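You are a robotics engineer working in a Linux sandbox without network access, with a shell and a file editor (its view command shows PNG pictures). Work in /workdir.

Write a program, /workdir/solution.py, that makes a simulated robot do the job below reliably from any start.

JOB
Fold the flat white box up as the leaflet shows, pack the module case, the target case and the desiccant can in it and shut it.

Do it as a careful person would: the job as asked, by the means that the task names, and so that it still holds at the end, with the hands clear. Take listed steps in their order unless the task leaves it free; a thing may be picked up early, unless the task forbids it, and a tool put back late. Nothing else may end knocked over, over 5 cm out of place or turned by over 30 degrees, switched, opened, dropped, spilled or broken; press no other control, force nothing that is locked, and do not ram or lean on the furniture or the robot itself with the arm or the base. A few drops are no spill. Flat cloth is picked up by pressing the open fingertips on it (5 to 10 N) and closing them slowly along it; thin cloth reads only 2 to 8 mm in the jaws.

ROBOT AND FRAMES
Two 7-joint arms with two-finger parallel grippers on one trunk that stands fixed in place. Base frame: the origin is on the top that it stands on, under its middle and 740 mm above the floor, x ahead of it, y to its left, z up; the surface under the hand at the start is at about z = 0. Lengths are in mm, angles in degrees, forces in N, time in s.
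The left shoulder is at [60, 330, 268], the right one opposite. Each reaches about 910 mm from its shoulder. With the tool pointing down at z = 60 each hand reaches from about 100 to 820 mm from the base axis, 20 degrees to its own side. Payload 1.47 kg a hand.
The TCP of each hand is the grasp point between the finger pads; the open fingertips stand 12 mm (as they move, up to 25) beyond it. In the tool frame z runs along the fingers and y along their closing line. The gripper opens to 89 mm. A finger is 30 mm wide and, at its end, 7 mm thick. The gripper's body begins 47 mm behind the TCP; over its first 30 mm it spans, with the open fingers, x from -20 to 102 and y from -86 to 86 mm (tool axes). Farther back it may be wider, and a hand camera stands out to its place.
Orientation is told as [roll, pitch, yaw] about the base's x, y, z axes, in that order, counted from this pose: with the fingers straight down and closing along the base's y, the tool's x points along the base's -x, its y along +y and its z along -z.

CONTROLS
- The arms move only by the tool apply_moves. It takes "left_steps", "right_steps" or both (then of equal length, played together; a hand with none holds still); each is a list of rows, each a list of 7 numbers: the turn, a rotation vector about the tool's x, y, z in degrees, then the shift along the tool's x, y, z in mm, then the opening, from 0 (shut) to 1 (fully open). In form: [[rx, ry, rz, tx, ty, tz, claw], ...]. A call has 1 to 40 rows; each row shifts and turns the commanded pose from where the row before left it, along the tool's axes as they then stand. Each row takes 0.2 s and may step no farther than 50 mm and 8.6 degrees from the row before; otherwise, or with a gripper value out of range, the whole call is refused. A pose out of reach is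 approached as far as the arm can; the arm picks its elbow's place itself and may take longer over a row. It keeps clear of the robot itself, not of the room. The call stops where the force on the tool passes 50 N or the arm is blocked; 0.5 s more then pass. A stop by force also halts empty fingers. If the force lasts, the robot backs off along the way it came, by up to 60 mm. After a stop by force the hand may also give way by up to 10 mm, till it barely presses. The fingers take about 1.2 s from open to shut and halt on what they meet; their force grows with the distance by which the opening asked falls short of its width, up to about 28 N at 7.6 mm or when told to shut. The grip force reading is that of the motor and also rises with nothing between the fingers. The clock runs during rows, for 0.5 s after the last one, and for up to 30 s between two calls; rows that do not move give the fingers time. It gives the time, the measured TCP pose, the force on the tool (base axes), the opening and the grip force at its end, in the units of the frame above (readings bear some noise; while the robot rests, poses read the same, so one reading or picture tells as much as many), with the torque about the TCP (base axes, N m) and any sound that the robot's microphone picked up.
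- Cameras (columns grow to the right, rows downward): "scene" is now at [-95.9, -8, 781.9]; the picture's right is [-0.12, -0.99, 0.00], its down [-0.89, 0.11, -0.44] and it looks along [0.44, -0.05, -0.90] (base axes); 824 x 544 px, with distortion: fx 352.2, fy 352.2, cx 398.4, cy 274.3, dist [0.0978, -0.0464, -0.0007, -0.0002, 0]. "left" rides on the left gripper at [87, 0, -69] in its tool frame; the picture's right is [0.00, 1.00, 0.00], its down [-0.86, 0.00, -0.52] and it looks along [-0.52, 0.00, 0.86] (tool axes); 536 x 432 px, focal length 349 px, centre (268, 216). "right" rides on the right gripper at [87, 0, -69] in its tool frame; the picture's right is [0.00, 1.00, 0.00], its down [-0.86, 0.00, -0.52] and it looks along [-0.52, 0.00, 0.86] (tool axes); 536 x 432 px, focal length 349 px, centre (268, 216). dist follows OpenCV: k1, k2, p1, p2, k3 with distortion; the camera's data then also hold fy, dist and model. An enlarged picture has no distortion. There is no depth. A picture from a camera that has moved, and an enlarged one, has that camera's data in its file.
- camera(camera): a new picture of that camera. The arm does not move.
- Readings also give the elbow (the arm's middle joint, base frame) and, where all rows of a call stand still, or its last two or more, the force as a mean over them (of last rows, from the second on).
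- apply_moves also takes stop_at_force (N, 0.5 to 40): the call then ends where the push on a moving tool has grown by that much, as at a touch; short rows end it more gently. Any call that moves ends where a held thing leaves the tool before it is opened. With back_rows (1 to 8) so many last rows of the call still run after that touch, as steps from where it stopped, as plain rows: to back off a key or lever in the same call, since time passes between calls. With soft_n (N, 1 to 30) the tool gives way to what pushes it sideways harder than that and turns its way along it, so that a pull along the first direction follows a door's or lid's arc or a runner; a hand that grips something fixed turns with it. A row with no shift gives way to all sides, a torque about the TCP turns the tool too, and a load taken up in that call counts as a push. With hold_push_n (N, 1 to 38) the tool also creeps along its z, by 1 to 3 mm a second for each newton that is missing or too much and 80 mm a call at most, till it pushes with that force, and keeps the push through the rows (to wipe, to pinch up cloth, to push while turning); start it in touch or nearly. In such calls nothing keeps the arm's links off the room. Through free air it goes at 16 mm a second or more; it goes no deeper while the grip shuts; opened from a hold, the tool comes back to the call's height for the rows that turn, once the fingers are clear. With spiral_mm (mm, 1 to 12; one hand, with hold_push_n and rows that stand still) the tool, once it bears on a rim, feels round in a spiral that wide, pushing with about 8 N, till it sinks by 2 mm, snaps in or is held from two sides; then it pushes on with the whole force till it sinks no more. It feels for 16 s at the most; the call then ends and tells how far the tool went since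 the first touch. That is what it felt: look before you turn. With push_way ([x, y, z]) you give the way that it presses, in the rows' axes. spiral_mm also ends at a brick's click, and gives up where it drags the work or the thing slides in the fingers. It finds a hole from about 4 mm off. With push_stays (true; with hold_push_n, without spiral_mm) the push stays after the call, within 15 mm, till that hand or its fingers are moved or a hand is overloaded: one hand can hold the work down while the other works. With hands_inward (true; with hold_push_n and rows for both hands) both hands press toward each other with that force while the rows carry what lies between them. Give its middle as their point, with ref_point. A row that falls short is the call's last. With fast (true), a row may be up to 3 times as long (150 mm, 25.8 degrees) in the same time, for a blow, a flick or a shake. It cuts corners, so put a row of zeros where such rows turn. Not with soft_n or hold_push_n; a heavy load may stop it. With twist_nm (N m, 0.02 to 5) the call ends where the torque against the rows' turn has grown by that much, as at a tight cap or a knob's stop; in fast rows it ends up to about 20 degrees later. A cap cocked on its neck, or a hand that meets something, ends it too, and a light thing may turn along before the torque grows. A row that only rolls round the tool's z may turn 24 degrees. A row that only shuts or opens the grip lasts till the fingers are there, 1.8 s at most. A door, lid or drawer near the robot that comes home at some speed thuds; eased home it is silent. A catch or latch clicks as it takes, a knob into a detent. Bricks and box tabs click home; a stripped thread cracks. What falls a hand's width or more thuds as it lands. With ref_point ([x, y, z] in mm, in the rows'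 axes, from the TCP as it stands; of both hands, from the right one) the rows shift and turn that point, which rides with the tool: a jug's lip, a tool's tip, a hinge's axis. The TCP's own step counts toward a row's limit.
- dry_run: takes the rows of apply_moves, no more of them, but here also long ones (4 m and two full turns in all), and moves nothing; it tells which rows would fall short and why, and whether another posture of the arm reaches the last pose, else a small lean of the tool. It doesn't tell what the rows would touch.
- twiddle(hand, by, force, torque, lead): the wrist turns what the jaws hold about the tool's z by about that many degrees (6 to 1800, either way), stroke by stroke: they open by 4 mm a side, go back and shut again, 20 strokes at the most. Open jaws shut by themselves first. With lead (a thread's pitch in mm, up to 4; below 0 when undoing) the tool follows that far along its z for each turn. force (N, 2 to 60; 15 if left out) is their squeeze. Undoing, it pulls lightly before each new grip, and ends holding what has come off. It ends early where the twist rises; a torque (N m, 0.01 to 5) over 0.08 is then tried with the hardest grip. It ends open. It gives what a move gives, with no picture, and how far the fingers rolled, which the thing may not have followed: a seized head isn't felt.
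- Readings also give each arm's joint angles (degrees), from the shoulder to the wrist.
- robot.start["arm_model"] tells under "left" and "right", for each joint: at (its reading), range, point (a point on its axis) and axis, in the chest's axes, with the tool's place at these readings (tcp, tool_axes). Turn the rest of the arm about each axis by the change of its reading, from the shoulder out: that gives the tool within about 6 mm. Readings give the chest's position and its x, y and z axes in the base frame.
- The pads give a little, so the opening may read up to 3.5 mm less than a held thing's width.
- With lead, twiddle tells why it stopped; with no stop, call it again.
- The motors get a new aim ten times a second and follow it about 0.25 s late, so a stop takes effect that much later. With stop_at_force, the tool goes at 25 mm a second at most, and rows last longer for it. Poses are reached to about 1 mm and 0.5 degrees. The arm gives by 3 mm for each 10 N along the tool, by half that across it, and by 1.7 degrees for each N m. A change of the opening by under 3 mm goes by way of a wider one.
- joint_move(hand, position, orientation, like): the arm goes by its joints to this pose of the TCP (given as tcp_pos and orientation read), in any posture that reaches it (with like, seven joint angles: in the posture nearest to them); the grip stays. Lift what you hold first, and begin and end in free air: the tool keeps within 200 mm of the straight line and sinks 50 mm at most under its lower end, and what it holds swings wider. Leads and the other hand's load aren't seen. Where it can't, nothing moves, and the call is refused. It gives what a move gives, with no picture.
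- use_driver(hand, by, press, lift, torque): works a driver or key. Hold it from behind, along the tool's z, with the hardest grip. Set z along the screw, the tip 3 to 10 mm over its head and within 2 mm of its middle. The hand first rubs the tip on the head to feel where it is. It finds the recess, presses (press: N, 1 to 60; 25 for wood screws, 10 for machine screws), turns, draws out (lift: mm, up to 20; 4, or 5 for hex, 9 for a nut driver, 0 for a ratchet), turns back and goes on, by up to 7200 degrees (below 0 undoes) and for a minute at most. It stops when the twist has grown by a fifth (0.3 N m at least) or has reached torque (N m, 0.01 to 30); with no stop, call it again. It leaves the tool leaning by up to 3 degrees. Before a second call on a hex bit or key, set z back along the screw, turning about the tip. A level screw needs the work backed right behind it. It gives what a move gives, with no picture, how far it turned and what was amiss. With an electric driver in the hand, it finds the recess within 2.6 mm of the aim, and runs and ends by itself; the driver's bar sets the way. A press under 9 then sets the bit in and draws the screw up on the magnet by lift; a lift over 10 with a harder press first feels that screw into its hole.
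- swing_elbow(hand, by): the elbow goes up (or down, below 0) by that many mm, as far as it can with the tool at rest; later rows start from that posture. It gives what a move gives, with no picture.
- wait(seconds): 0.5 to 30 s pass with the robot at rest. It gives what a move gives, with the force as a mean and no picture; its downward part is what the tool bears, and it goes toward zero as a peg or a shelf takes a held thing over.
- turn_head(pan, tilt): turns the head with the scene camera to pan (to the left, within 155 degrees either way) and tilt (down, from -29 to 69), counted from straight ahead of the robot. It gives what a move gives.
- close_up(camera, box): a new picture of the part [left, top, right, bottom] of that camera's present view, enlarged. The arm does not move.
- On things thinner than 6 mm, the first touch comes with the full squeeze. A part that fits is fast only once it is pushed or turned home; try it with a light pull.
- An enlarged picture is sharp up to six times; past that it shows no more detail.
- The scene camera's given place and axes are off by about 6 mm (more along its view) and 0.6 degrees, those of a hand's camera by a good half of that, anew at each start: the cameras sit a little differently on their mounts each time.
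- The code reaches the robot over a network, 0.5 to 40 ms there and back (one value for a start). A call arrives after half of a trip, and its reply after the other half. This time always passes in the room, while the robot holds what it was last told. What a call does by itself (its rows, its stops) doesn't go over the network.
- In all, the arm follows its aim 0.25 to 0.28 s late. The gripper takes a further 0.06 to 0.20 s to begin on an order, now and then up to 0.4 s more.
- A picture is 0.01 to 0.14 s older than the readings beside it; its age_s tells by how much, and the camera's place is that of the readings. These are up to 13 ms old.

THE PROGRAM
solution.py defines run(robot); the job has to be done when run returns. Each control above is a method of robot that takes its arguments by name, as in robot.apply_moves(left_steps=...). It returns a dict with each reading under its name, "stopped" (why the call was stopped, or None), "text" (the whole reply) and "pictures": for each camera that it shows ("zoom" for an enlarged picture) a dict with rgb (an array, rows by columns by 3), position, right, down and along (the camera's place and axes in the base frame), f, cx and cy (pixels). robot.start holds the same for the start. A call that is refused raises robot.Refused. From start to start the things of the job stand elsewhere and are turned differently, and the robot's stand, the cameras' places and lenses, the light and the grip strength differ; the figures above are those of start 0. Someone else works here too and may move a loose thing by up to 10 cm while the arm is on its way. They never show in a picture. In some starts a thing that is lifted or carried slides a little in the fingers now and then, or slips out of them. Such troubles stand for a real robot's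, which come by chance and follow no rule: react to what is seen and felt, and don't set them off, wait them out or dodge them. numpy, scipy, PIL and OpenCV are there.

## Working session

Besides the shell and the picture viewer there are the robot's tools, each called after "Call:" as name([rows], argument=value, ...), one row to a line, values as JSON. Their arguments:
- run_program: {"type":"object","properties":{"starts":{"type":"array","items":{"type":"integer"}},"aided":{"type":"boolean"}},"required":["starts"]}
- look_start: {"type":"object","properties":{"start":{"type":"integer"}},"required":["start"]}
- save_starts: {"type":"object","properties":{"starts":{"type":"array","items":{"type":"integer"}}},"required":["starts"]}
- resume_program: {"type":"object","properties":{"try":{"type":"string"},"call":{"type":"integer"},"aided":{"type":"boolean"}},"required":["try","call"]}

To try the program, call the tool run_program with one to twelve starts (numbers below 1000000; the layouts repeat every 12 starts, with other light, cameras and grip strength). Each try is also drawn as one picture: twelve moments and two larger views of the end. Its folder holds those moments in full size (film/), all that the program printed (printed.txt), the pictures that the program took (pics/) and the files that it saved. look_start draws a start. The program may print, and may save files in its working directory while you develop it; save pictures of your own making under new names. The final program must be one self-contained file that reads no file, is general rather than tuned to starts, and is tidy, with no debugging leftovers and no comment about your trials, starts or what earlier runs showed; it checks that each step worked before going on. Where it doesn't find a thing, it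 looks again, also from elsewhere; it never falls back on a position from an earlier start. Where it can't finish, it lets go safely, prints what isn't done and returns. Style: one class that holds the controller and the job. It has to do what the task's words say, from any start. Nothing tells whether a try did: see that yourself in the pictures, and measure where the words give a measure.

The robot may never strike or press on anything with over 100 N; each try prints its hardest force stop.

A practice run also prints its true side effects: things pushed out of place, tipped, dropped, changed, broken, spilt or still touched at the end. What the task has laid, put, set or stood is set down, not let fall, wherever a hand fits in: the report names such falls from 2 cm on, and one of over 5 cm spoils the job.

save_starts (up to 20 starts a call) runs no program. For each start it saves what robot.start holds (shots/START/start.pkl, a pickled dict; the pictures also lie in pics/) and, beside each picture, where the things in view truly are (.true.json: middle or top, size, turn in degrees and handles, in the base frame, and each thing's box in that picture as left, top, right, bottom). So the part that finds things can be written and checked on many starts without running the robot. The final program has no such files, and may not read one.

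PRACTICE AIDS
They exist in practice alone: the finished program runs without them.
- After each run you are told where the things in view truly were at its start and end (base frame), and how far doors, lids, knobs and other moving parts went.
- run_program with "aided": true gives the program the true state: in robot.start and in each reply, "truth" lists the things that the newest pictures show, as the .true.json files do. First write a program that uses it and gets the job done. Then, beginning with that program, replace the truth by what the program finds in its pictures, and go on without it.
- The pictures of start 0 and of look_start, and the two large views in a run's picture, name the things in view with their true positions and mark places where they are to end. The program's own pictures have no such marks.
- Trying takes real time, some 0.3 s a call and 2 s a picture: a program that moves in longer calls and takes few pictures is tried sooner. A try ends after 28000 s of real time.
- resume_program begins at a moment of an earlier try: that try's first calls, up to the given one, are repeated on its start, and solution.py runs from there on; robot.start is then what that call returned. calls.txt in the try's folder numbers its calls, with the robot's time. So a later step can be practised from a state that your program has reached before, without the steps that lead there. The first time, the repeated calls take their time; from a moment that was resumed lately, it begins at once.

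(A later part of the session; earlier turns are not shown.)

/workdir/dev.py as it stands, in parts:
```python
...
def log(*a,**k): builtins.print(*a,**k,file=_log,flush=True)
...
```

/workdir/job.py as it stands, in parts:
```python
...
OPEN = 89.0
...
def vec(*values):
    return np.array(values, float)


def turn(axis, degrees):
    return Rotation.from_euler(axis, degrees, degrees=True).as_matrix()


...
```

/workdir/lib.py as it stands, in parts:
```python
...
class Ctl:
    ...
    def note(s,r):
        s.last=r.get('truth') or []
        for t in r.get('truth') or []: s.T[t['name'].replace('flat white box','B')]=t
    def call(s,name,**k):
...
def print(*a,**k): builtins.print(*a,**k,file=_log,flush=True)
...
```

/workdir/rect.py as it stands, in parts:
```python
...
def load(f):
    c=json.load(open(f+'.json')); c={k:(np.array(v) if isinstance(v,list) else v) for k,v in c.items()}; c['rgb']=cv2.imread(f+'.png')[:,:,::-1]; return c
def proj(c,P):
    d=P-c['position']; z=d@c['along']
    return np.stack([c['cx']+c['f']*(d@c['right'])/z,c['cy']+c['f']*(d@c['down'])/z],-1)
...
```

```bash
cd /workdir && cat dev.py st.py mk2.sh rect.py off.py last.sh mont.py
```

```text
import builtins
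np.set_printoptions(precision=1,suppress=True,linewidth=170)
_log=open('log.txt','w')
def log(*a,**k): builtins.print(*a,**k,file=_log,flush=True)
AB={'left side':'LS','right side':'RS','left front ear':'LF','right front ear':'RF','left back ear':'LB','right back ear':'RB','front wall':'FW','wall top':'WT','inner wall':'IW','back wall':'BW','lid':'LID','left lid wing':'LW','right lid wing':'RW','lid flap':'FL'}
ARM={'left': {'at': [32.08, -10.85, 6.61, 109.83, 1.21, 80.94, -141.62], 'range': [[-175.0, 175.0], [-116.0, 118.0], [-175.0, 175.0], [-3.0, 181.0], [-175.0, 175.0], [-95.0, 178.0], [-175.0, 175.0]], 'point': [[60.0, 330.0, 0.0], [60.0, 330.0, 0.0], [13.3, 359.3, 287.8], [53.4, 327.0, 297.6], [327.1, 108.1, 320.3], [327.1, 108.1, 320.3], [386.7, 60.9, 223.3]], 'axis': [[0.0, 0.0, -1.0], [0.5312, 0.8473, 0.0], [0.1595, -0.1, -0.9821], [0.6234, 0.7816, 0.0217], [-0.7742, 0.6131, 0.1572], [0.6209, 0.7839, 0.0008], [-0.0007, -0.0005, 1.0]], 'slides': [False, False, False, False, False, False, False], 'tcp': [386.9, 61.0, 73.5], 'tool_axes': [[-1.0, 0.0, -0.0007], [0.0, 1.0, 0.0005], [0.0007, 0.0005, -1.0]]}, 'right': {'at': [-64.3, -13.72, 41.06, 111.21, 9.11, 79.35, 154.26], 'range': [[-175.0, 175.0], [-116.0, 118.0], [-175.0, 175.0], [-3.0, 181.0], [-175.0, 175.0], [-95.0, 178.0], [-175.0, 175.0]], 'point': [[60.0, -330.0, 0.0], [60.0, -330.0, 0.0], [29.9, -267.4, 284.7], [77.6, -287.1, 294.1], [398.8, -428.5, 306.0], [398.8, -428.5, 306.0], [467.3, -461.5, 209.0]], 'axis': [[0.0, 0.0, 1.0], [0.9011, 0.4337, 0.0], [-0.1028, 0.2137, 0.9715], [0.4027, 0.902, -0.1557], [0.8851, -0.4271, -0.1848], [0.4346, 0.9006, -0.0001], [-0.0001, -0.0001, -1.0]], 'slides': [False, False, False, False, False, False, False], 'tcp': [467.3, -461.5, 59.2], 'tool_axes': [[-1.0, 0.0003, 0.0001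], [0.0003, 1.0, -0.0001], [-0.0001, -0.0001, -1.0]]}}
class Dev(BoxPacker):
    show=list(AB.values())
    def __init__(s,robot,n=0):
        s.n=n; s.truth=robot.start.get('truth') or []
        robot.start.setdefault('arm_model',ARM); robot.start.setdefault('chest position',[0,0,268])
        super().__init__(robot)
        for h in HANDS:
            if s.state[h+'_finger_force']>10: s.aim[h]=s.aim[h][:2]+(0.0,)
    def call(s,name,**k):
        r=super().call(name,**k); s.n+=1; s.truth=r.get('truth') or s.truth
        x=[l for l in r['text'].split('\n') if l.strip() and not l.startswith(('left_','right_','time_s','chest','head pan','left joints allow','right joints allow','stops so far'))]
        if 'left_elbow' in r and r['left_elbow'][1]>415: log(f'  <{s.n}> ELBOW',r['left_elbow'])
        if x and name not in('camera','close_up') and 'as was asked' not in x[0]: log(f'  <{s.n}>',' | '.join(x)[:230])
        return r
    def move_both(s,paths,*a,**k):
        r=super().move_both(paths,*a,**k)
        if r and 'short' in r: log(f'  <{s.n}> SHORT',[(h,s.pose(h)[0]-paths[h][-1][0],s.state[h+'_joint angles']) for h in paths])
        return r
    def parts(s):
        T={t['name'][15:]:t for t in s.truth if t['name'].startswith('flat')}
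        if 'back wall' not in T and 'lid' in T:
            p=s.axes.T@(vec(*T['lid']['pivot'])-s.origin); T['back wall']={'now':heading((p[1]-END,p[2]-1.6))}
        return T
    def note(s,tag,*hands):
        T=s.parts()
        log(f"[{s.n} {s.state['time_s']:.0f}s] {tag}",*[f"{h[0]} at{s.where(h)} F{s.axes.T@s.force(h)} M{s.state[h+'_moment'][2]} w{s.state[h+'_width']} J{s.state[h+'_joint angles'][2]:.0f},{s.state[h+'_joint angles'][6]:.0f}" for h in hands],'|',' '.join(f"{a}={T[k]['now']:.0f}" for k,a in AB.items() if k in T and abs(T[k]['now'])>1.5 and a in s.show),*[a+'?' for k,a in AB.items() if k not in T and a in s.show],*(([int(x) for x in T['']['centre']],T['']['yaw'],T['']['tilt']) if '' in T else ()))
    def snap(s,tag='',b=30,size=230):
        if not hasattr(s,'scene'): s.scene=s.robot.start['pictures'].get('scene') or s.call('camera',camera='scene')['pictures']['scene']
        c=s.scene; d=s.origin+s.axes@vec(0,b,30)-c['position']; z=d@c['along']
        x,y=c['cx']+c['f']*(d@c['right'])/z,c['cy']+c['f']*(d@c['down'])/z; r=c['f']*size/z
        s.call('close_up',camera='scene',box=[int(max(0,x-r)),int(max(0,y-r*.66)),int(min(824,x+r)),int(min(544,y+r*.66))]); s.note('snap '+tag)
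    def true_frame(s):
        T=s.parts(); A=[(0,0)];B=[T['']['centre'][:2]]
        for k,p in {'left side':(-86.6,0),'right side':(86.6,0),'front wall':(0,-81.7),'back wall':(0,81.6)}.items():
            if k in T and 'pivot' in T[k]: A.append(p);B.append(T[k]['pivot'][:2])
        A=np.array(A,float);B=np.array(B,float);a=A-A.mean(0);b=B-B.mean(0); y0=np.radians(T['']['yaw']); W=5000
        yaw=np.degrees(np.arctan2((a[:,0]*b[:,1]-a[:,1]*b[:,0]).sum()+W*np.sin(y0),(a*b).sum()+W*np.cos(y0)))
        o=B.mean(0)-turn('z',yaw)[:2,:2]@A.mean(0); s.set_frame(*o,yaw); log('frame',o,round(yaw,1))
def run(robot):
    try: stage(robot)
    except Failure as e: log('FAIL',e)
import pickle
def stage(robot):
    c=Dev(robot); P=[]
    def shot(h):
        p=c.call('camera',camera=h)['pictures'][h]; p['hand']=h; p['tool']=c.pose(h); P.append(p)
    for hand, side in zip(HANDS, (1, -1)):
        c.move(hand, c.shifted(hand, UP * max(0, 340 - c.aim[hand][0][2]))[:2]+(0.0,))
        c.jump(hand, vec(400, 240 if side>0 else -380, 340), tool(180,-8)); shot(hand)
    c.travel('left',(vec(350,345,340),tool(180),0.0))
    for x,y,z,yaw,lean in ((480,-400,340,180,-22),(480,-130,340,180,-22),(370,0,340,180,-8),(250,90,300,270,0),(250,-20,260,110,0),(250,40,170,180,0)):
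        c.travel('right',(vec(x,y,z),tool(yaw,lean),0.0)); shot('right')
    pickle.dump(P,open('P.pkl','wb'))
#!/bin/bash
cd /workdir; cat job.py dev.py st.py > solution.py; python3 -m py_compile solution.py; date +%T
import cv2,json,numpy as np
def load(f):
    c=json.load(open(f+'.json')); c={k:(np.array(v) if isinstance(v,list) else v) for k,v in c.items()}; c['rgb']=cv2.imread(f+'.png')[:,:,::-1]; return c
def proj(c,P):
    d=P-c['position']; z=d@c['along']
    return np.stack([c['cx']+c['f']*(d@c['right'])/z,c['cy']+c['f']*(d@c['down'])/z],-1)
def rect(c,o,yaw,ur,vr,s,z=3):
    u,v=np.meshgrid(np.arange(ur[0],ur[1],1/s),np.arange(vr[0],vr[1],1/s),indexing='ij')
    a=np.radians(yaw)
    P=np.stack([o[0]+u*np.cos(a)-v*np.sin(a),o[1]+u*np.sin(a)+v*np.cos(a),0*u+z],-1)
    q=proj(c,P).astype(np.float32)-0.5
    return cv2.remap(np.ascontiguousarray(c['rgb'][:,:,::-1]),q[...,0],q[...,1],cv2.INTER_CUBIC)
def grid(im,ur,vr,s,step=10):
    im=im.copy();g=im.copy()
    for u in range(ur[0],ur[1],step):
        cv2.line(g,(0,int((u-ur[0])*s)),(9999,int((u-ur[0])*s)),(255,0,0),1); cv2.putText(im,str(u),(0,int((u-ur[0])*s)),0,.4,(0,255,255));cv2.putText(g,str(u),(0,int((u-ur[0])*s)),0,.4,(0,255,255))
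    for v in range(vr[0],vr[1],step):
        cv2.line(g,(int((v-vr[0])*s),0),(int((v-vr[0])*s),9999),(255,0,0),1)
        for i in (im,g): cv2.putText(i,str(v),(int((v-vr[0])*s),10),0,.35,(0,255,255))
    return cv2.addWeighted(im,.7,g,.3,0)
if __name__=='__main__':
    d='runs/003_start7/pics/'
    ur=(-140,140)
    a=grid(rect(load(d+'007_zoom'),(215,29),167.3,ur,(-180,0),3.5),ur,(-180,0),3.5)
    b=grid(rect(load(d+'009_left'),(215,29),167.3,ur,(0,160),3.5),ur,(0,160),3.5)
    c=grid(rect(load(d+'012_left'),(215,29),167.3,ur,(160,320),3.5),ur,(160,320),3.5)
    cv2.imwrite('pics/m.png',np.hstack([a,b,c]))
def ray(c,x,y):
    if 'dist' in c:
        K=np.array([[c['f'],0,c['cx']],[0,c.get('fy',c['f']),c['cy']],[0,0,1]]); a,b=cv2.undistortPoints(np.array([[[x,y]]],float),K,c['dist'])[0,0]
    else: a,b=(x-c['cx'])/c['f'],(y-c['cy'])/c['f']
    d=c['along']+a*c['right']+b*c['down']; return c['position'],d/np.linalg.norm(d)
def tri(*rs):
    A=sum(np.eye(3)-np.outer(d,d) for o,d in rs); b=sum((np.eye(3)-np.outer(d,d))@o for o,d in rs); return np.linalg.solve(A,b).round(0)
def onz(r,z): return (r[0]+r[1]*(z-r[0][2])/r[1][2]).round(0)
import re,numpy as np
exec(open('job.py').read())
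np.set_printoptions(precision=1,suppress=True,linewidth=170)
ARM=eval(re.search(r'^ARM=(.*)$',open('dev.py').read(),re.M)[1])
c=BoxPacker.__new__(BoxPacker); c.models=ARM; c.chest=vec(0,0,268)
def elbow(h,w):
    j=c.posture(h,w[0],w[1]); return c.chain(h,j)[2][3],j
#!/bin/bash
cd /workdir; date +%T; d=$(ls -d runs/* | tail -1); cut -c1-${1:-200} $d/log.txt
import sys,cv2,numpy as np,glob,os
# usage: mont.py out cols scale files...
os.path.exists(sys.argv[1]) and os.remove(sys.argv[1])
out=sys.argv[1];cols=int(sys.argv[2]);sc=float(sys.argv[3]);fs=sys.argv[4:]
ims=[]
for f in fs:
    im=cv2.imread(f); im=cv2.resize(im,None,fx=sc,fy=sc,interpolation=cv2.INTER_AREA)
    cv2.putText(im,os.path.basename(f)[:-4],(3,14),0,0.5,(0,255,255),1); ims.append(im)
H=max(i.shape[0] for i in ims);W=max(i.shape[1] for i in ims)
rows=(len(ims)+cols-1)//cols
g=np.zeros((rows*H,cols*W,3),np.uint8)
for k,im in enumerate(ims): g[k//cols*H:k//cols*H+im.shape[0],k%cols*W:k%cols*W+im.shape[1]]=im
cv2.imwrite(out,g)
```

```bash
cd /workdir && ls runs/051_start0/ runs/051_start0/pics; python3 mont.py pics/m.png 4 0.7 runs/051_start0/pics/*.png
```

```text
runs/051_start0/:
P.pkl
calls.txt
film
film.png
log.txt
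pics
printed.txt
solution.py

runs/051_start0/pics:
000_left.json
000_left.png
000_right.json
000_right.png
000_scene.json
000_scene.png
004_left.json
004_left.png
008_right.json
008_right.png
013_right.json
013_right.png
017_right.json
017_right.png
020_right.json
020_right.png
025_right.json
025_right.png
030_right.json
030_right.png
034_right.json
034_right.png
```

View /workdir/pics/m.png

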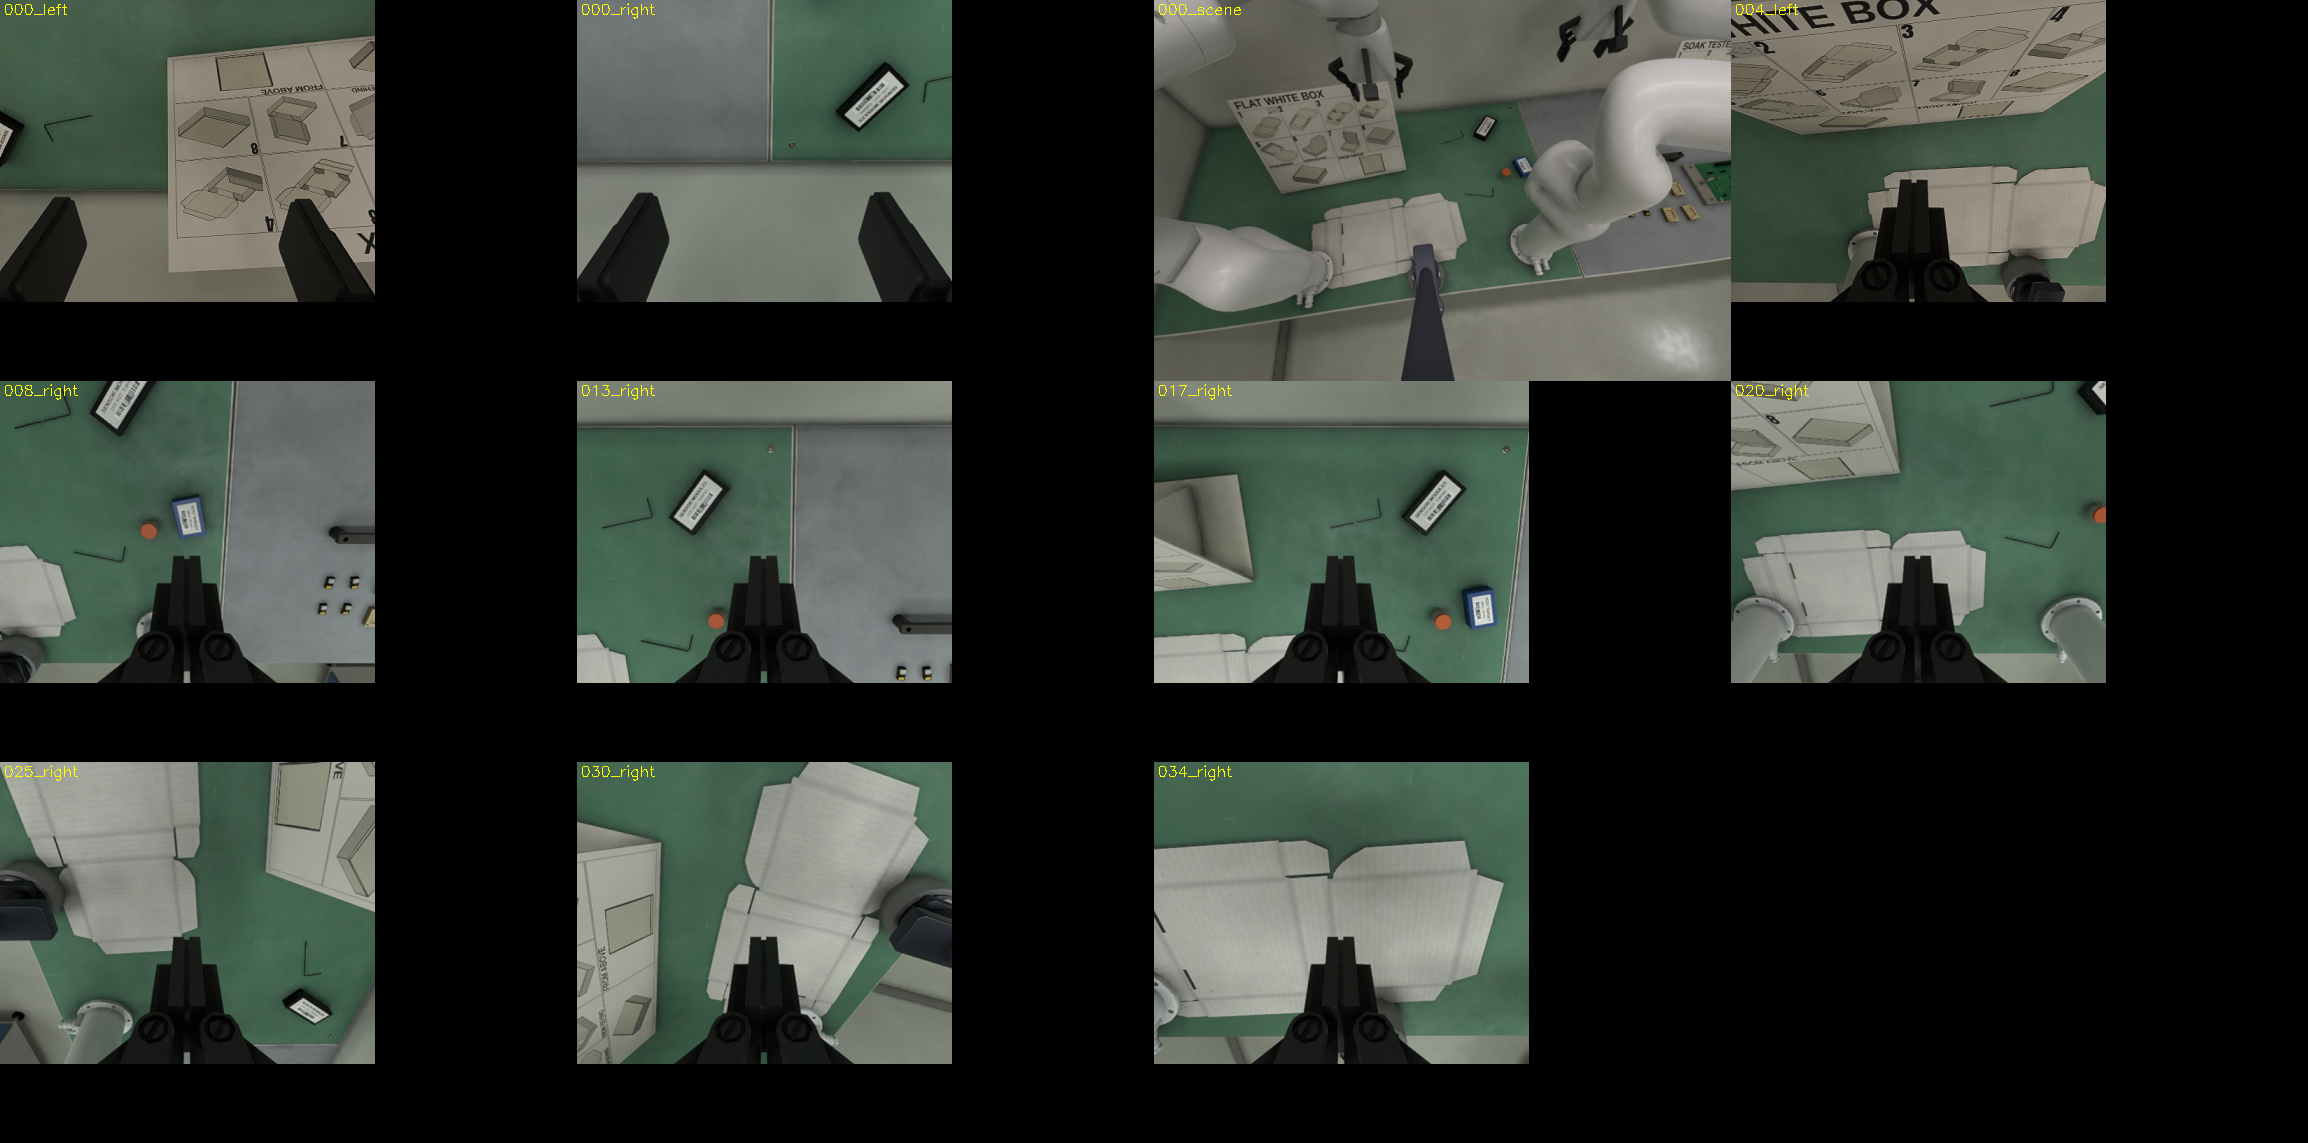

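```bash
cd /workdir && cat > mosaic.py <<'E'
import pickle,cv2,numpy as np,json
from rect import proj
out=[]
mask=np.full((432,536),255,np.uint8)
cv2.fillPoly(mask,[np.array([(242,246),(292,246),(296,286),(314,286),(320,350),(400,432),(134,432),(212,350),(220,286),(238,286)])],0)
for s in range(12):
    P=pickle.load(open(f'runs/051_start{s}/P.pkl','rb'))
    x,y=np.meshgrid(np.arange(680,-60,-2.6),np.arange(520,-720,-2.6),indexing='ij')
    G=np.stack([x,y,0*x+3],-1)
    best=np.full(x.shape,1e9);im=np.zeros(x.shape+(3,),np.uint8)
    for p in P[:5]:
        p={k:(np.array(v) if isinstance(v,list) else v) for k,v in p.items()}
        q=proj(p,G).astype(np.float32)-.5
        ok=(cv2.remap(mask,q[...,0],q[...,1],0)>0)&((G-p['position'])@p['along']>0)
        d=np.hypot(x-p['position'][0],y-p['position'][1]); u=ok&(d<best)
        im[u]=cv2.remap(np.ascontiguousarray(p['rgb'][:,:,::-1]),q[...,0],q[...,1],1)[u]; best[u]=d[u]
    cv2.putText(im,str(s),(5,20),0,.7,(0,255,255),2); out.append(im)
cv2.imwrite('pics/m.png',np.vstack([np.hstack(out[i:i+3]) for i in range(0,12,3)]))
print(P[0].keys())
for s in (0,12,3,15):
    T=json.load(open(f'shots/{s}/pics/'+[f for f in __import__('os').listdir(f'shots/{s}/pics') if f.endswith('scene.true.json')][0]))['things']
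    print(s,[(t['name'][:12],t.get('centre') or t.get('top'),t.get('yaw')) for t in T if t['name'] in('flat white box','module case','target case','desiccant can') ])
E
python3 mosaic.py
```

```text
dict_keys(['position', 'right', 'down', 'along', 'f', 'cx', 'cy', 'age_s', 'rgb', 'hand', 'tool'])
0 [('flat white b', [139.0, 170.0, 2.0], -176.0), ('module case', [517.0, -288.0, 10.0], -38.0), ('target case', [329.0, -383.0, 11.0], -169.0), ('desiccant ca', [308.0, -312.0, 14.0], -43.0)]
12 [('flat white b', [139.0, 170.0, 2.0], -176.0), ('module case', [517.0, -288.0, 10.0], -38.0), ('target case', [329.0, -383.0, 11.0], -169.0), ('desiccant ca', [308.0, -312.0, 14.0], -43.0)]
3 [('flat white b', [214.0, -83.0, 2.0], 35.0), ('module case', [507.0, -382.0, 12.0], -86.0), ('target case', [227.0, -336.0, 13.0], -117.0), ('desiccant ca', [185.0, -421.0, 14.0], -39.0)]
15 [('flat white b', [214.0, -83.0, 2.0], 35.0), ('module case', [507.0, -382.0, 12.0], -86.0), ('target case', [227.0, -336.0, 13.0], -117.0), ('desiccant ca', [185.0, -421.0, 14.0], -39.0)]
```

View /workdir/pics/m.png

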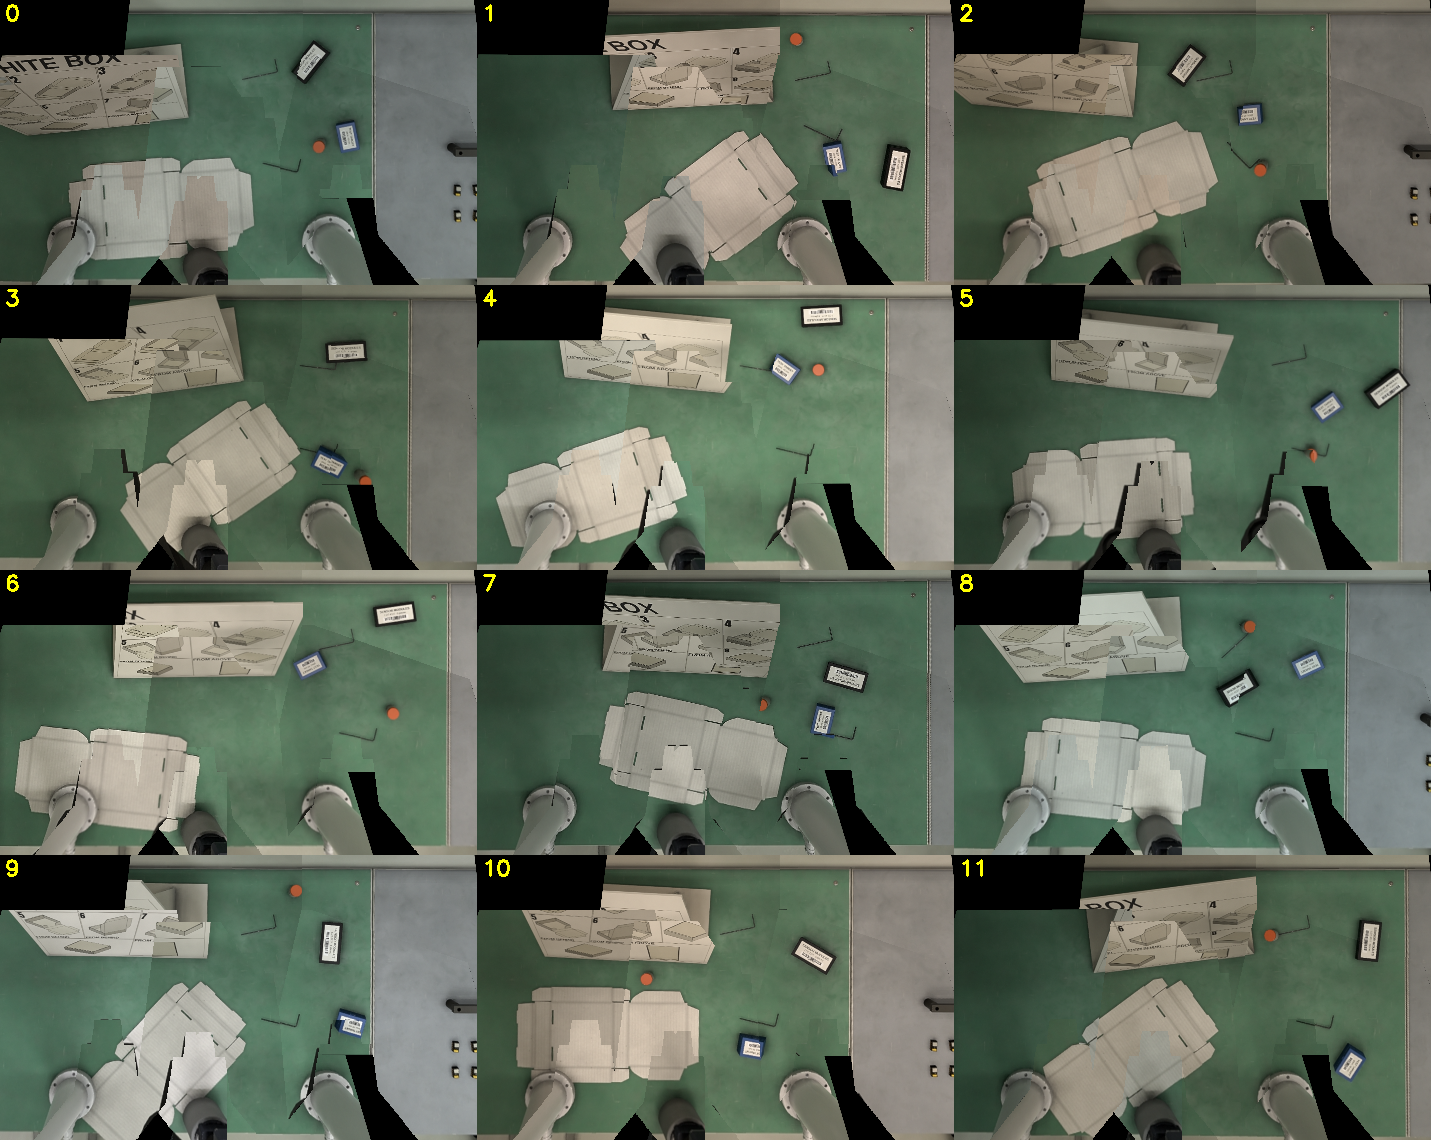

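```bash
cd /workdir
cat > t1.py <<'E'
import pickle,cv2,numpy as np
np.set_printoptions(precision=2,suppress=True,linewidth=170)
from rect import proj
import json,glob
for s in range(12):
    P=pickle.load(open(f'runs/051_start{s}/P.pkl','rb'))
    T={}
    for f in glob.glob(f'shots/{s}/pics/*.true.json'):
        for t in json.load(open(f))['things']: T[t['name']]=t
    p={k:(np.array(v) if isinstance(v,list) else v) for k,v in P[4].items()}
    im=cv2.GaussianBlur(p['rgb'].astype(np.float32),(0,0),.7)+4
    g=np.log(im[...,1]/im[...,0]); h=np.log(im[...,1]/im[...,2])
    m=(g>.25)&(h>.05)&(im[...,1]>40)
    w=(~m)&(im.min(2)>np.median(im[m][:,1]))
    print(s,'mat',np.median(im[m],0),np.percentile(g[m],[2,50,98]),np.percentile(h[m],[2,50,98]),np.percentile(im[m][:,1],[1,99]),'white',np.median(im[w],0),np.percentile(g[w],[2,50,98]),np.median(h[w]).round(2),'finger',im[330,250])
E
python3 t1.py
```

```text
0 mat [ 71.68 101.84  83.03] [0.29 0.35 0.39] [0.17 0.2  0.23] [ 67.31 117.67] white [150.02 153.01 142.43] [0.01 0.02 0.08] 0.07 finger [27.32 28.54 26.02]
1 mat [75.29 98.09 75.37] [0.25 0.26 0.29] [0.25 0.26 0.28] [ 69.18 107.58] white [175.61 161.43 143.73] [-0.1  -0.09 -0.03] 0.11 finger [38.08 34.25 28.18]
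2 mat [72.12 94.46 72.21] [0.25 0.27 0.31] [0.25 0.27 0.29] [ 62.64 108.83] white [166.33 155.63 138.94] [-0.09 -0.07 -0.03] 0.11 finger [26.76 25.42 21.35]
3 mat [71.13 95.08 72.34] [0.25 0.29 0.34] [0.25 0.27 0.3 ] [ 65.15 106.88] white [153.47 147.57 129.33] [-0.05 -0.04  0.02] 0.13 finger [30.04 28.13 24.91]
4 mat [ 97.32 128.37  98.97] [0.25 0.27 0.31] [0.24 0.26 0.28] [ 92.91 147.4 ] white [197.29 186.4  166.34] [-0.07 -0.06 -0.02] 0.11 finger [30.95 28.98 25.32]
5 mat [ 77.57 106.27  84.41] [0.26 0.31 0.35] [0.21 0.23 0.26] [ 78.16 122.91] white [160.96 158.62 144.43] [-0.03 -0.02  0.02] 0.09 finger [28.03 26.77 23.58]
6 mat [ 89.88 118.9   93.99] [0.25 0.28 0.32] [0.22 0.24 0.26] [ 86.34 139.02] white [179.4  171.57 155.4 ] [-0.06 -0.05 -0.02] 0.1 finger [39.08 36.64 31.93]
7 mat [65.81 91.71 72.65] [0.27 0.33 0.37] [0.2  0.23 0.26] [ 62.15 103.61] white [148.71 147.6  135.43] [-0.02 -0.01  0.06] 0.09 finger [28.08 27.38 24.61]
8 mat [ 76.15 110.61  90.67] [0.31 0.37 0.41] [0.17 0.2  0.22] [ 65.14 127.55] white [160.7  167.65 158.44] [0.03 0.04 0.09] 0.06 finger [34.24 35.58 32.63]
9 mat [ 82.89 115.34  94.44] [0.27 0.33 0.37] [0.17 0.2  0.23] [ 80.4  131.53] white [177.44 177.5  166.62] [-0.01 -0.    0.05] 0.06 finger [25.79 25.84 23.08]
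10 mat [ 88.37 115.42  88.48] [0.25 0.27 0.29] [0.25 0.27 0.28] [ 81.43 131.23] white [192.43 177.59 158.43] [-0.09 -0.08 -0.04] 0.11 finger [39.93 35.96 31.56]
11 mat [70.18 92.63 71.  ] [0.25 0.28 0.32] [0.25 0.27 0.29] [ 66.   111.31] white [158.79 150.24 132.7 ] [-0.07 -0.06 -0.02] 0.12 finger [31.45 29.36 25.29]
```

```bash
cd /workdir && python3 - <<'E'
import pickle,cv2,numpy as np
o=[]
for s,k,(x,y) in ((1,7,(250,30)),(6,5,(150,60)),(3,1,(190,170)),(4,2,(120,40))):
    im=pickle.load(open(f'runs/051_start{s}/P.pkl','rb'))[k]['rgb'][y:y+130,x:x+150]
    f=cv2.GaussianBlur(im.astype(np.float32),(0,0),.6)+4
    g=np.log(f[...,1]**2/f[...,0]/f[...,2])
    o.append(np.vstack([im[...,::-1],np.repeat(np.clip(g*350+20,0,255).astype(np.uint8)[...,None],3,2)]))
cv2.imwrite('pics/m.png',cv2.resize(np.hstack(o),None,fx=2.5,fy=2.5,interpolation=0))
E
```

```text
(no output)
```

View /workdir/pics/m.png

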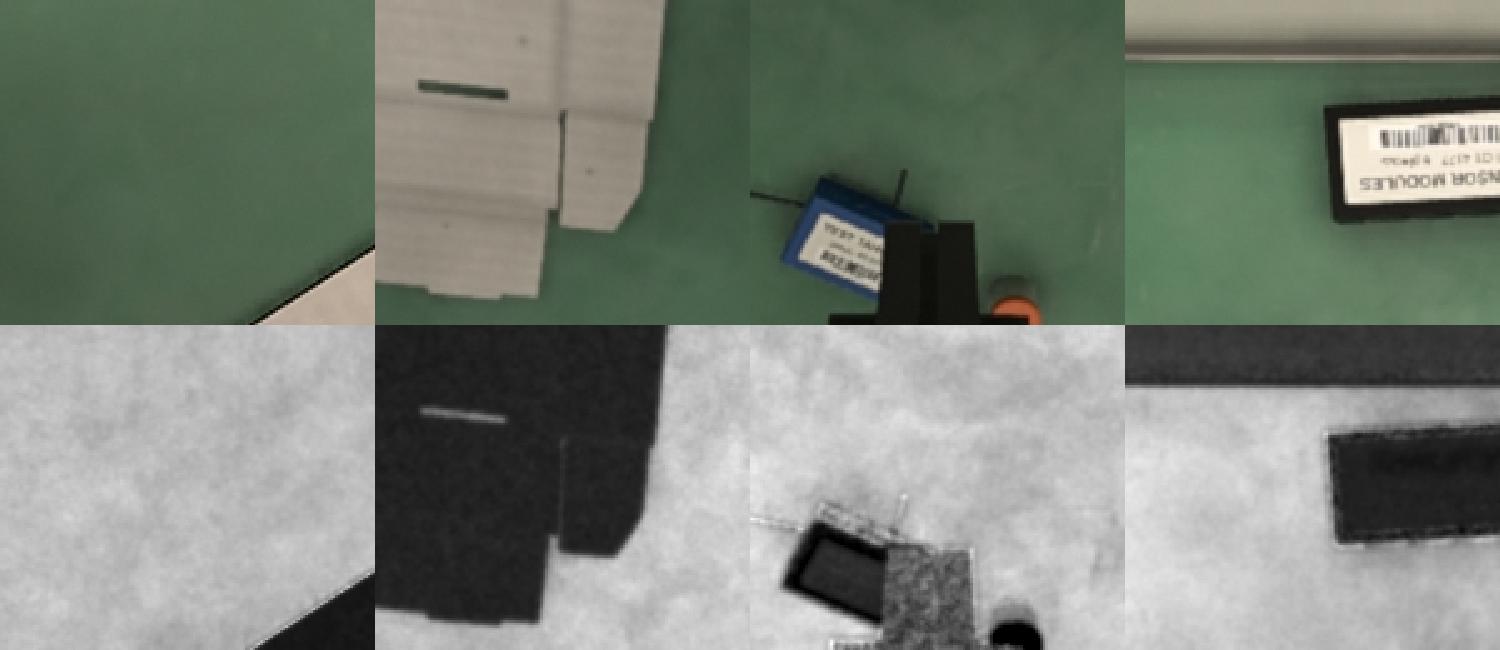

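```bash
cd /workdir && cat > see0.py <<'E'
exec(open('job.py').read())
import pickle,json,glob,time
np.set_printoptions(precision=2,suppress=True,linewidth=170)
CARD=3.1
FRONT_EDGE = [(0, -163.8), (30, -163.8), (30, -166.8), (65, -166.8), (65, -163.8), (81, -163.8), (83.5, -127.8)]
SIDE_EDGE = [(89.6, -127.8), (113.5, -127.8), (123.7, -108), (123.7, -78.3), (125.7, -78.3), (125.7, 78.3),
             (123.7, 78.3), (123.7, 104), (113.5, 124), (90, 124)]
LID_EDGE = [(90, 128), (96, 131.5), (102, 138), (108, 147), (113.7, 159), (113.7, 254), (83.7, 265.5),
            (82.5, 273.4), (77.5, 273.4), (66, 303.8), (0, 303.8)]
HALF=np.array(FRONT_EDGE+SIDE_EDGE+LID_EDGE); OUTLINE=np.vstack([HALF,HALF[::-1]*(-1,1)])
def view(p):
    rgb=cv2.GaussianBlur(p['rgb'].astype(np.float32),(0,0),.7)+4
    r,g,b=rgb.transpose(2,0,1)
    green=np.minimum(np.minimum(np.log(g*g/(r*b))-.3,2*np.log(g/np.maximum(r,b))-.16),g/40-1)
    level=np.median(g[green>0])
    return dict(rgb=rgb,green=green,light=rgb.min(2)/level,eye=vec(*p['position']),axes=np.column_stack([p['right'],p['down'],p['along']]),f=p['f'],c=vec(p['cx'],p['cy'])-.5,hand=p.get('hand'))
def cam(v,m): return v['eye']+v['axes']@m[:3], v['axes']@Rotation.from_rotvec(m[3:6],degrees=True).as_matrix()
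def project(v,m,P):
    e,A=cam(v,m); d=(P-e)@A
    return v['c']+v['f']*d[...,:2]/np.maximum(d[...,2:],1)
def ground(v,m,q,z):
    e,A=cam(v,m); d=np.c_[(q-v['c'])/v['f'],np.ones(len(q))]@A.T
    return (e+d*((z-e[2])/d[:,2])[:,None])[:,:2]
def sample(v,m,k,P):
    return cv2.remap(v[k],project(v,m,P).astype(np.float32),None,cv2.INTER_LINEAR,borderValue=0)
def coarse(V,m):
    C=4
    x,y=np.meshgrid(np.arange(-260,800,C),np.arange(-700,760,C),indexing='ij'); G=np.stack([x,y,0*x+3.],-1)
    mat=np.any([sample(v,m,'green',G)>0 for v in V],0); white=np.any([sample(v,m,'light',G)>1 for v in V],0)&~mat
    best=(-1e9,)
    for yaw in range(0,360,4):
        t=np.zeros((171,171),np.uint8); cv2.fillPoly(t,[np.int32(np.round(OUTLINE@turn('z',yaw)[:2,:2].T/C+85))[:,::-1].copy()],1)
        ring=cv2.dilate(t,np.ones((9,9)))-t; rim=t-cv2.erode(t,np.ones((9,9)))
        s=(cv2.filter2D(np.float32(white)-mat,-1,rim/rim.sum()+t/t.sum(),borderType=0)+cv2.filter2D(np.float32(mat)-white,-1,2*ring/ring.sum(),borderType=0))/4
        i=np.unravel_index(s.argmax(),s.shape); best=max(best,(s[i],x[i],y[i],yaw))
    return best
def edge_points(lines):
    P=[];N=[]
    for line,side in lines:
        for a,b in zip(np.array(line,float),np.array(line[1:],float)):
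            L=np.linalg.norm(b-a); t=(b-a)/L
            for s in np.arange(3,L-2.9,3): P.append((*((a+s*t)*(side,1)),CARD)); N.append((t[1]*side,-t[0],0))
    return np.array(P),np.array(N)
def fit(V,pose,m,lines,cal,ret=False):
    P,N=edge_points(lines); x=np.r_[pose,m].astype(float)
    for R in (14,8,5,4):
        s=np.linspace(-R,R,41); obs=[]
        for v in V:
            W=lambda Q: Q@turn('z',x[2]).T+(x[0],x[1],0)
            Q=W(P[:,None]+s[:,None]*N[:,None]); g=sample(v,x[3:],'green',Q); l=sample(v,x[3:],'light',Q)
            drop=l[:,:-2]-l[:,2:]; w=np.maximum(drop-.6*drop.max(1,keepdims=True),0)+1e-9
            ok=(g[:,-1]>0)&(g[:,0]<0)&(l[:,0]>1.4*l[:,-1])
            off=(w*s[1:-1]).sum(1)/w.sum(1)
            obs.append((v,project(v,x[3:],W(P+off[:,None]*N))[ok],P[ok],N[ok]))
        def res(y):
            y=np.r_[y,x[len(y):]]
            r=[(((ground(v,y[3:],q,p[:,2])-y[:2])@turn('z',y[2])[:2,:2]-p[:,:2])*n[:,:2]).sum(1) for v,q,p,n in obs]
            return np.concatenate(r+[y[3:]/(8,8,8,.8,.8,.8)])
        o=least_squares(res,x[:9 if cal else 3],loss='soft_l1',f_scale=R/10); x[:len(o.x)]=o.x
    r=o.fun[:-6]
    if ret: return x,r,np.vstack([o[2] for o in obs]),np.vstack([o[3] for o in obs])
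    return x,len(r),np.median(abs(r))
def truth(s):
    T={}
    for f in glob.glob(f'shots/{s}/pics/*.true.json'):
        for t in json.load(open(f))['things']: T[t['name'][15:] if t['name'].startswith('flat') else t['name']]=t
    A=[(0,0)];B=[T['']['centre'][:2]]
    for k,p in {'left side':(-86.6,0),'right side':(86.6,0),'front wall':(0,-81.7),'back wall':(0,81.6),'lid':(0,120.6),'lid flap':(0,273.4),'wall top':(0,-120.9),'inner wall':(0,-127.5)}.items():
        if k in T and 'pivot' in T[k]: A.append(p);B.append(T[k]['pivot'][:2])
    A=np.array(A,float);B=np.array(B,float);a=A-A.mean(0);b=B-B.mean(0); y0=np.radians(T['']['yaw']); W=3000
    yaw=np.degrees(np.arctan2((a[:,0]*b[:,1]-a[:,1]*b[:,0]).sum()+W*np.sin(y0),(a*b).sum()+W*np.cos(y0)))
    return np.r_[B.mean(0)-turn('z',yaw)[:2,:2]@A.mean(0),yaw],T
ALL=[(l,s) for l in (FRONT_EDGE,SIDE_EDGE,LID_EDGE) for s in (1,-1)]
def dif(a,b): d=a[:3]-b[:3]; d[2]=(d[2]+180)%360-180; return d
if __name__=='__main__':
  RES=[]
  for s in range(12):
    V=[view(p) for p in pickle.load(open(f'runs/051_start{s}/P.pkl','rb'))]
    t=time.time(); c=coarse(V[:5],np.zeros(6)); t=time.time()-t; tr,_=truth(s)
    x,r,P,N=fit(V[4:],c[1:],np.zeros(6),ALL,True,True); RES.append(np.c_[P[:,:2],N[:,:2],r])
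    print(s,round(float(c[0]),2),round(t,1),dif(vec(*c[1:]),tr),'fit',dif(x,tr),'mount',x[3:],len(r),np.median(abs(r)).round(2),'single',np.abs([dif(fit([v],x[:3]+(3,3,1),x[3:],ALL,False)[0],x) for v in V[4:]]).max(0))
  np.save('res.npy',np.vstack(RES))
E
python3 see0.py
```

```text
0 0.77 1.7 [-3.4   1.89  0.07] fit [-0.73 -2.08  0.09] mount [-0.7   3.51  3.91  0.24  0.25  0.06] 1070 0.21 single [0.08 0.07 0.07]
1 0.79 1.7 [-2.99  2.15 -1.06] fit [-1.81  2.01 -0.21] mount [ 2.11 -2.87  4.67 -0.06 -0.11  0.15] 955 0.26 single [0.4  0.39 0.04]
2 0.84 1.6 [-8.06  2.94  0.75] fit [ 1.06 -0.29 -0.19] mount [-2.13 -1.19  9.88  0.29  0.16  0.21] 1054 0.26 single [0.11 0.18 0.09]
3 0.81 2.0 [2.08 6.85 1.  ] fit [ 0.66  1.42 -0.09] mount [ 1.43 -0.69 -2.65 -0.01  0.25 -0.1 ] 1053 0.25 single [0.55 0.54 0.07]
4 0.82 1.6 [ 0.76  3.96 -1.69] fit [-0.06 -1.28  0.08] mount [ 2.35  1.68  1.1  -0.02  0.51 -0.09] 857 0.17 single [0.07 0.1  0.08]
5 0.76 1.8 [ 1.09  6.22 -0.18] fit [-0.64 -0.08  0.1 ] mount [ 4.77  2.76 -3.39  0.06  0.04 -0.26] 1020 0.24 single [0.12 0.27 0.11]
6 0.77 1.5 [ 4.  2. -1.] fit [-0.66 -1.79  0.38] mount [ 1.49  2.3  -0.55 -0.18  0.26  0.12] 710 0.15 single [0.2  0.52 0.1 ]
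7 0.86 1.6 [ 1.1  -0.91  0.56] fit [-0.31 -0.84  0.12] mount [ 1.33  4.28  4.63 -0.25 -0.39  0.2 ] 1055 0.36 single [0.21 0.12 0.09]
8 0.74 1.8 [ 0.37  0.07 -2.02] fit [ 0.01 -1.44  0.2 ] mount [-0.41 -0.2   4.89 -0.25  0.2  -0.39] 1079 0.27 single [0.1  0.07 0.05]
9 0.67 1.6 [3.21 2.09 1.15] fit [-0.34  0.64 -0.08] mount [ 2.76  2.62  2.39  0.18 -0.02 -0.23] 889 0.28 single [0.4  0.41 0.29]
10 0.87 1.7 [-2.18 -2.39  0.42] fit [ 0.72 -1.82 -0.28] mount [-1.68  3.46 -0.9   0.26  0.23  0.17] 939 0.26 single [0.27 0.15 0.09]
11 0.76 1.7 [-2.33 -3.69 -0.47] fit [ 1.08 -1.24 -0.12] mount [-0.11  0.41  3.42  0.42 -0.35  0.13] 981 0.25 single [0.22 0.17 0.1 ]
```

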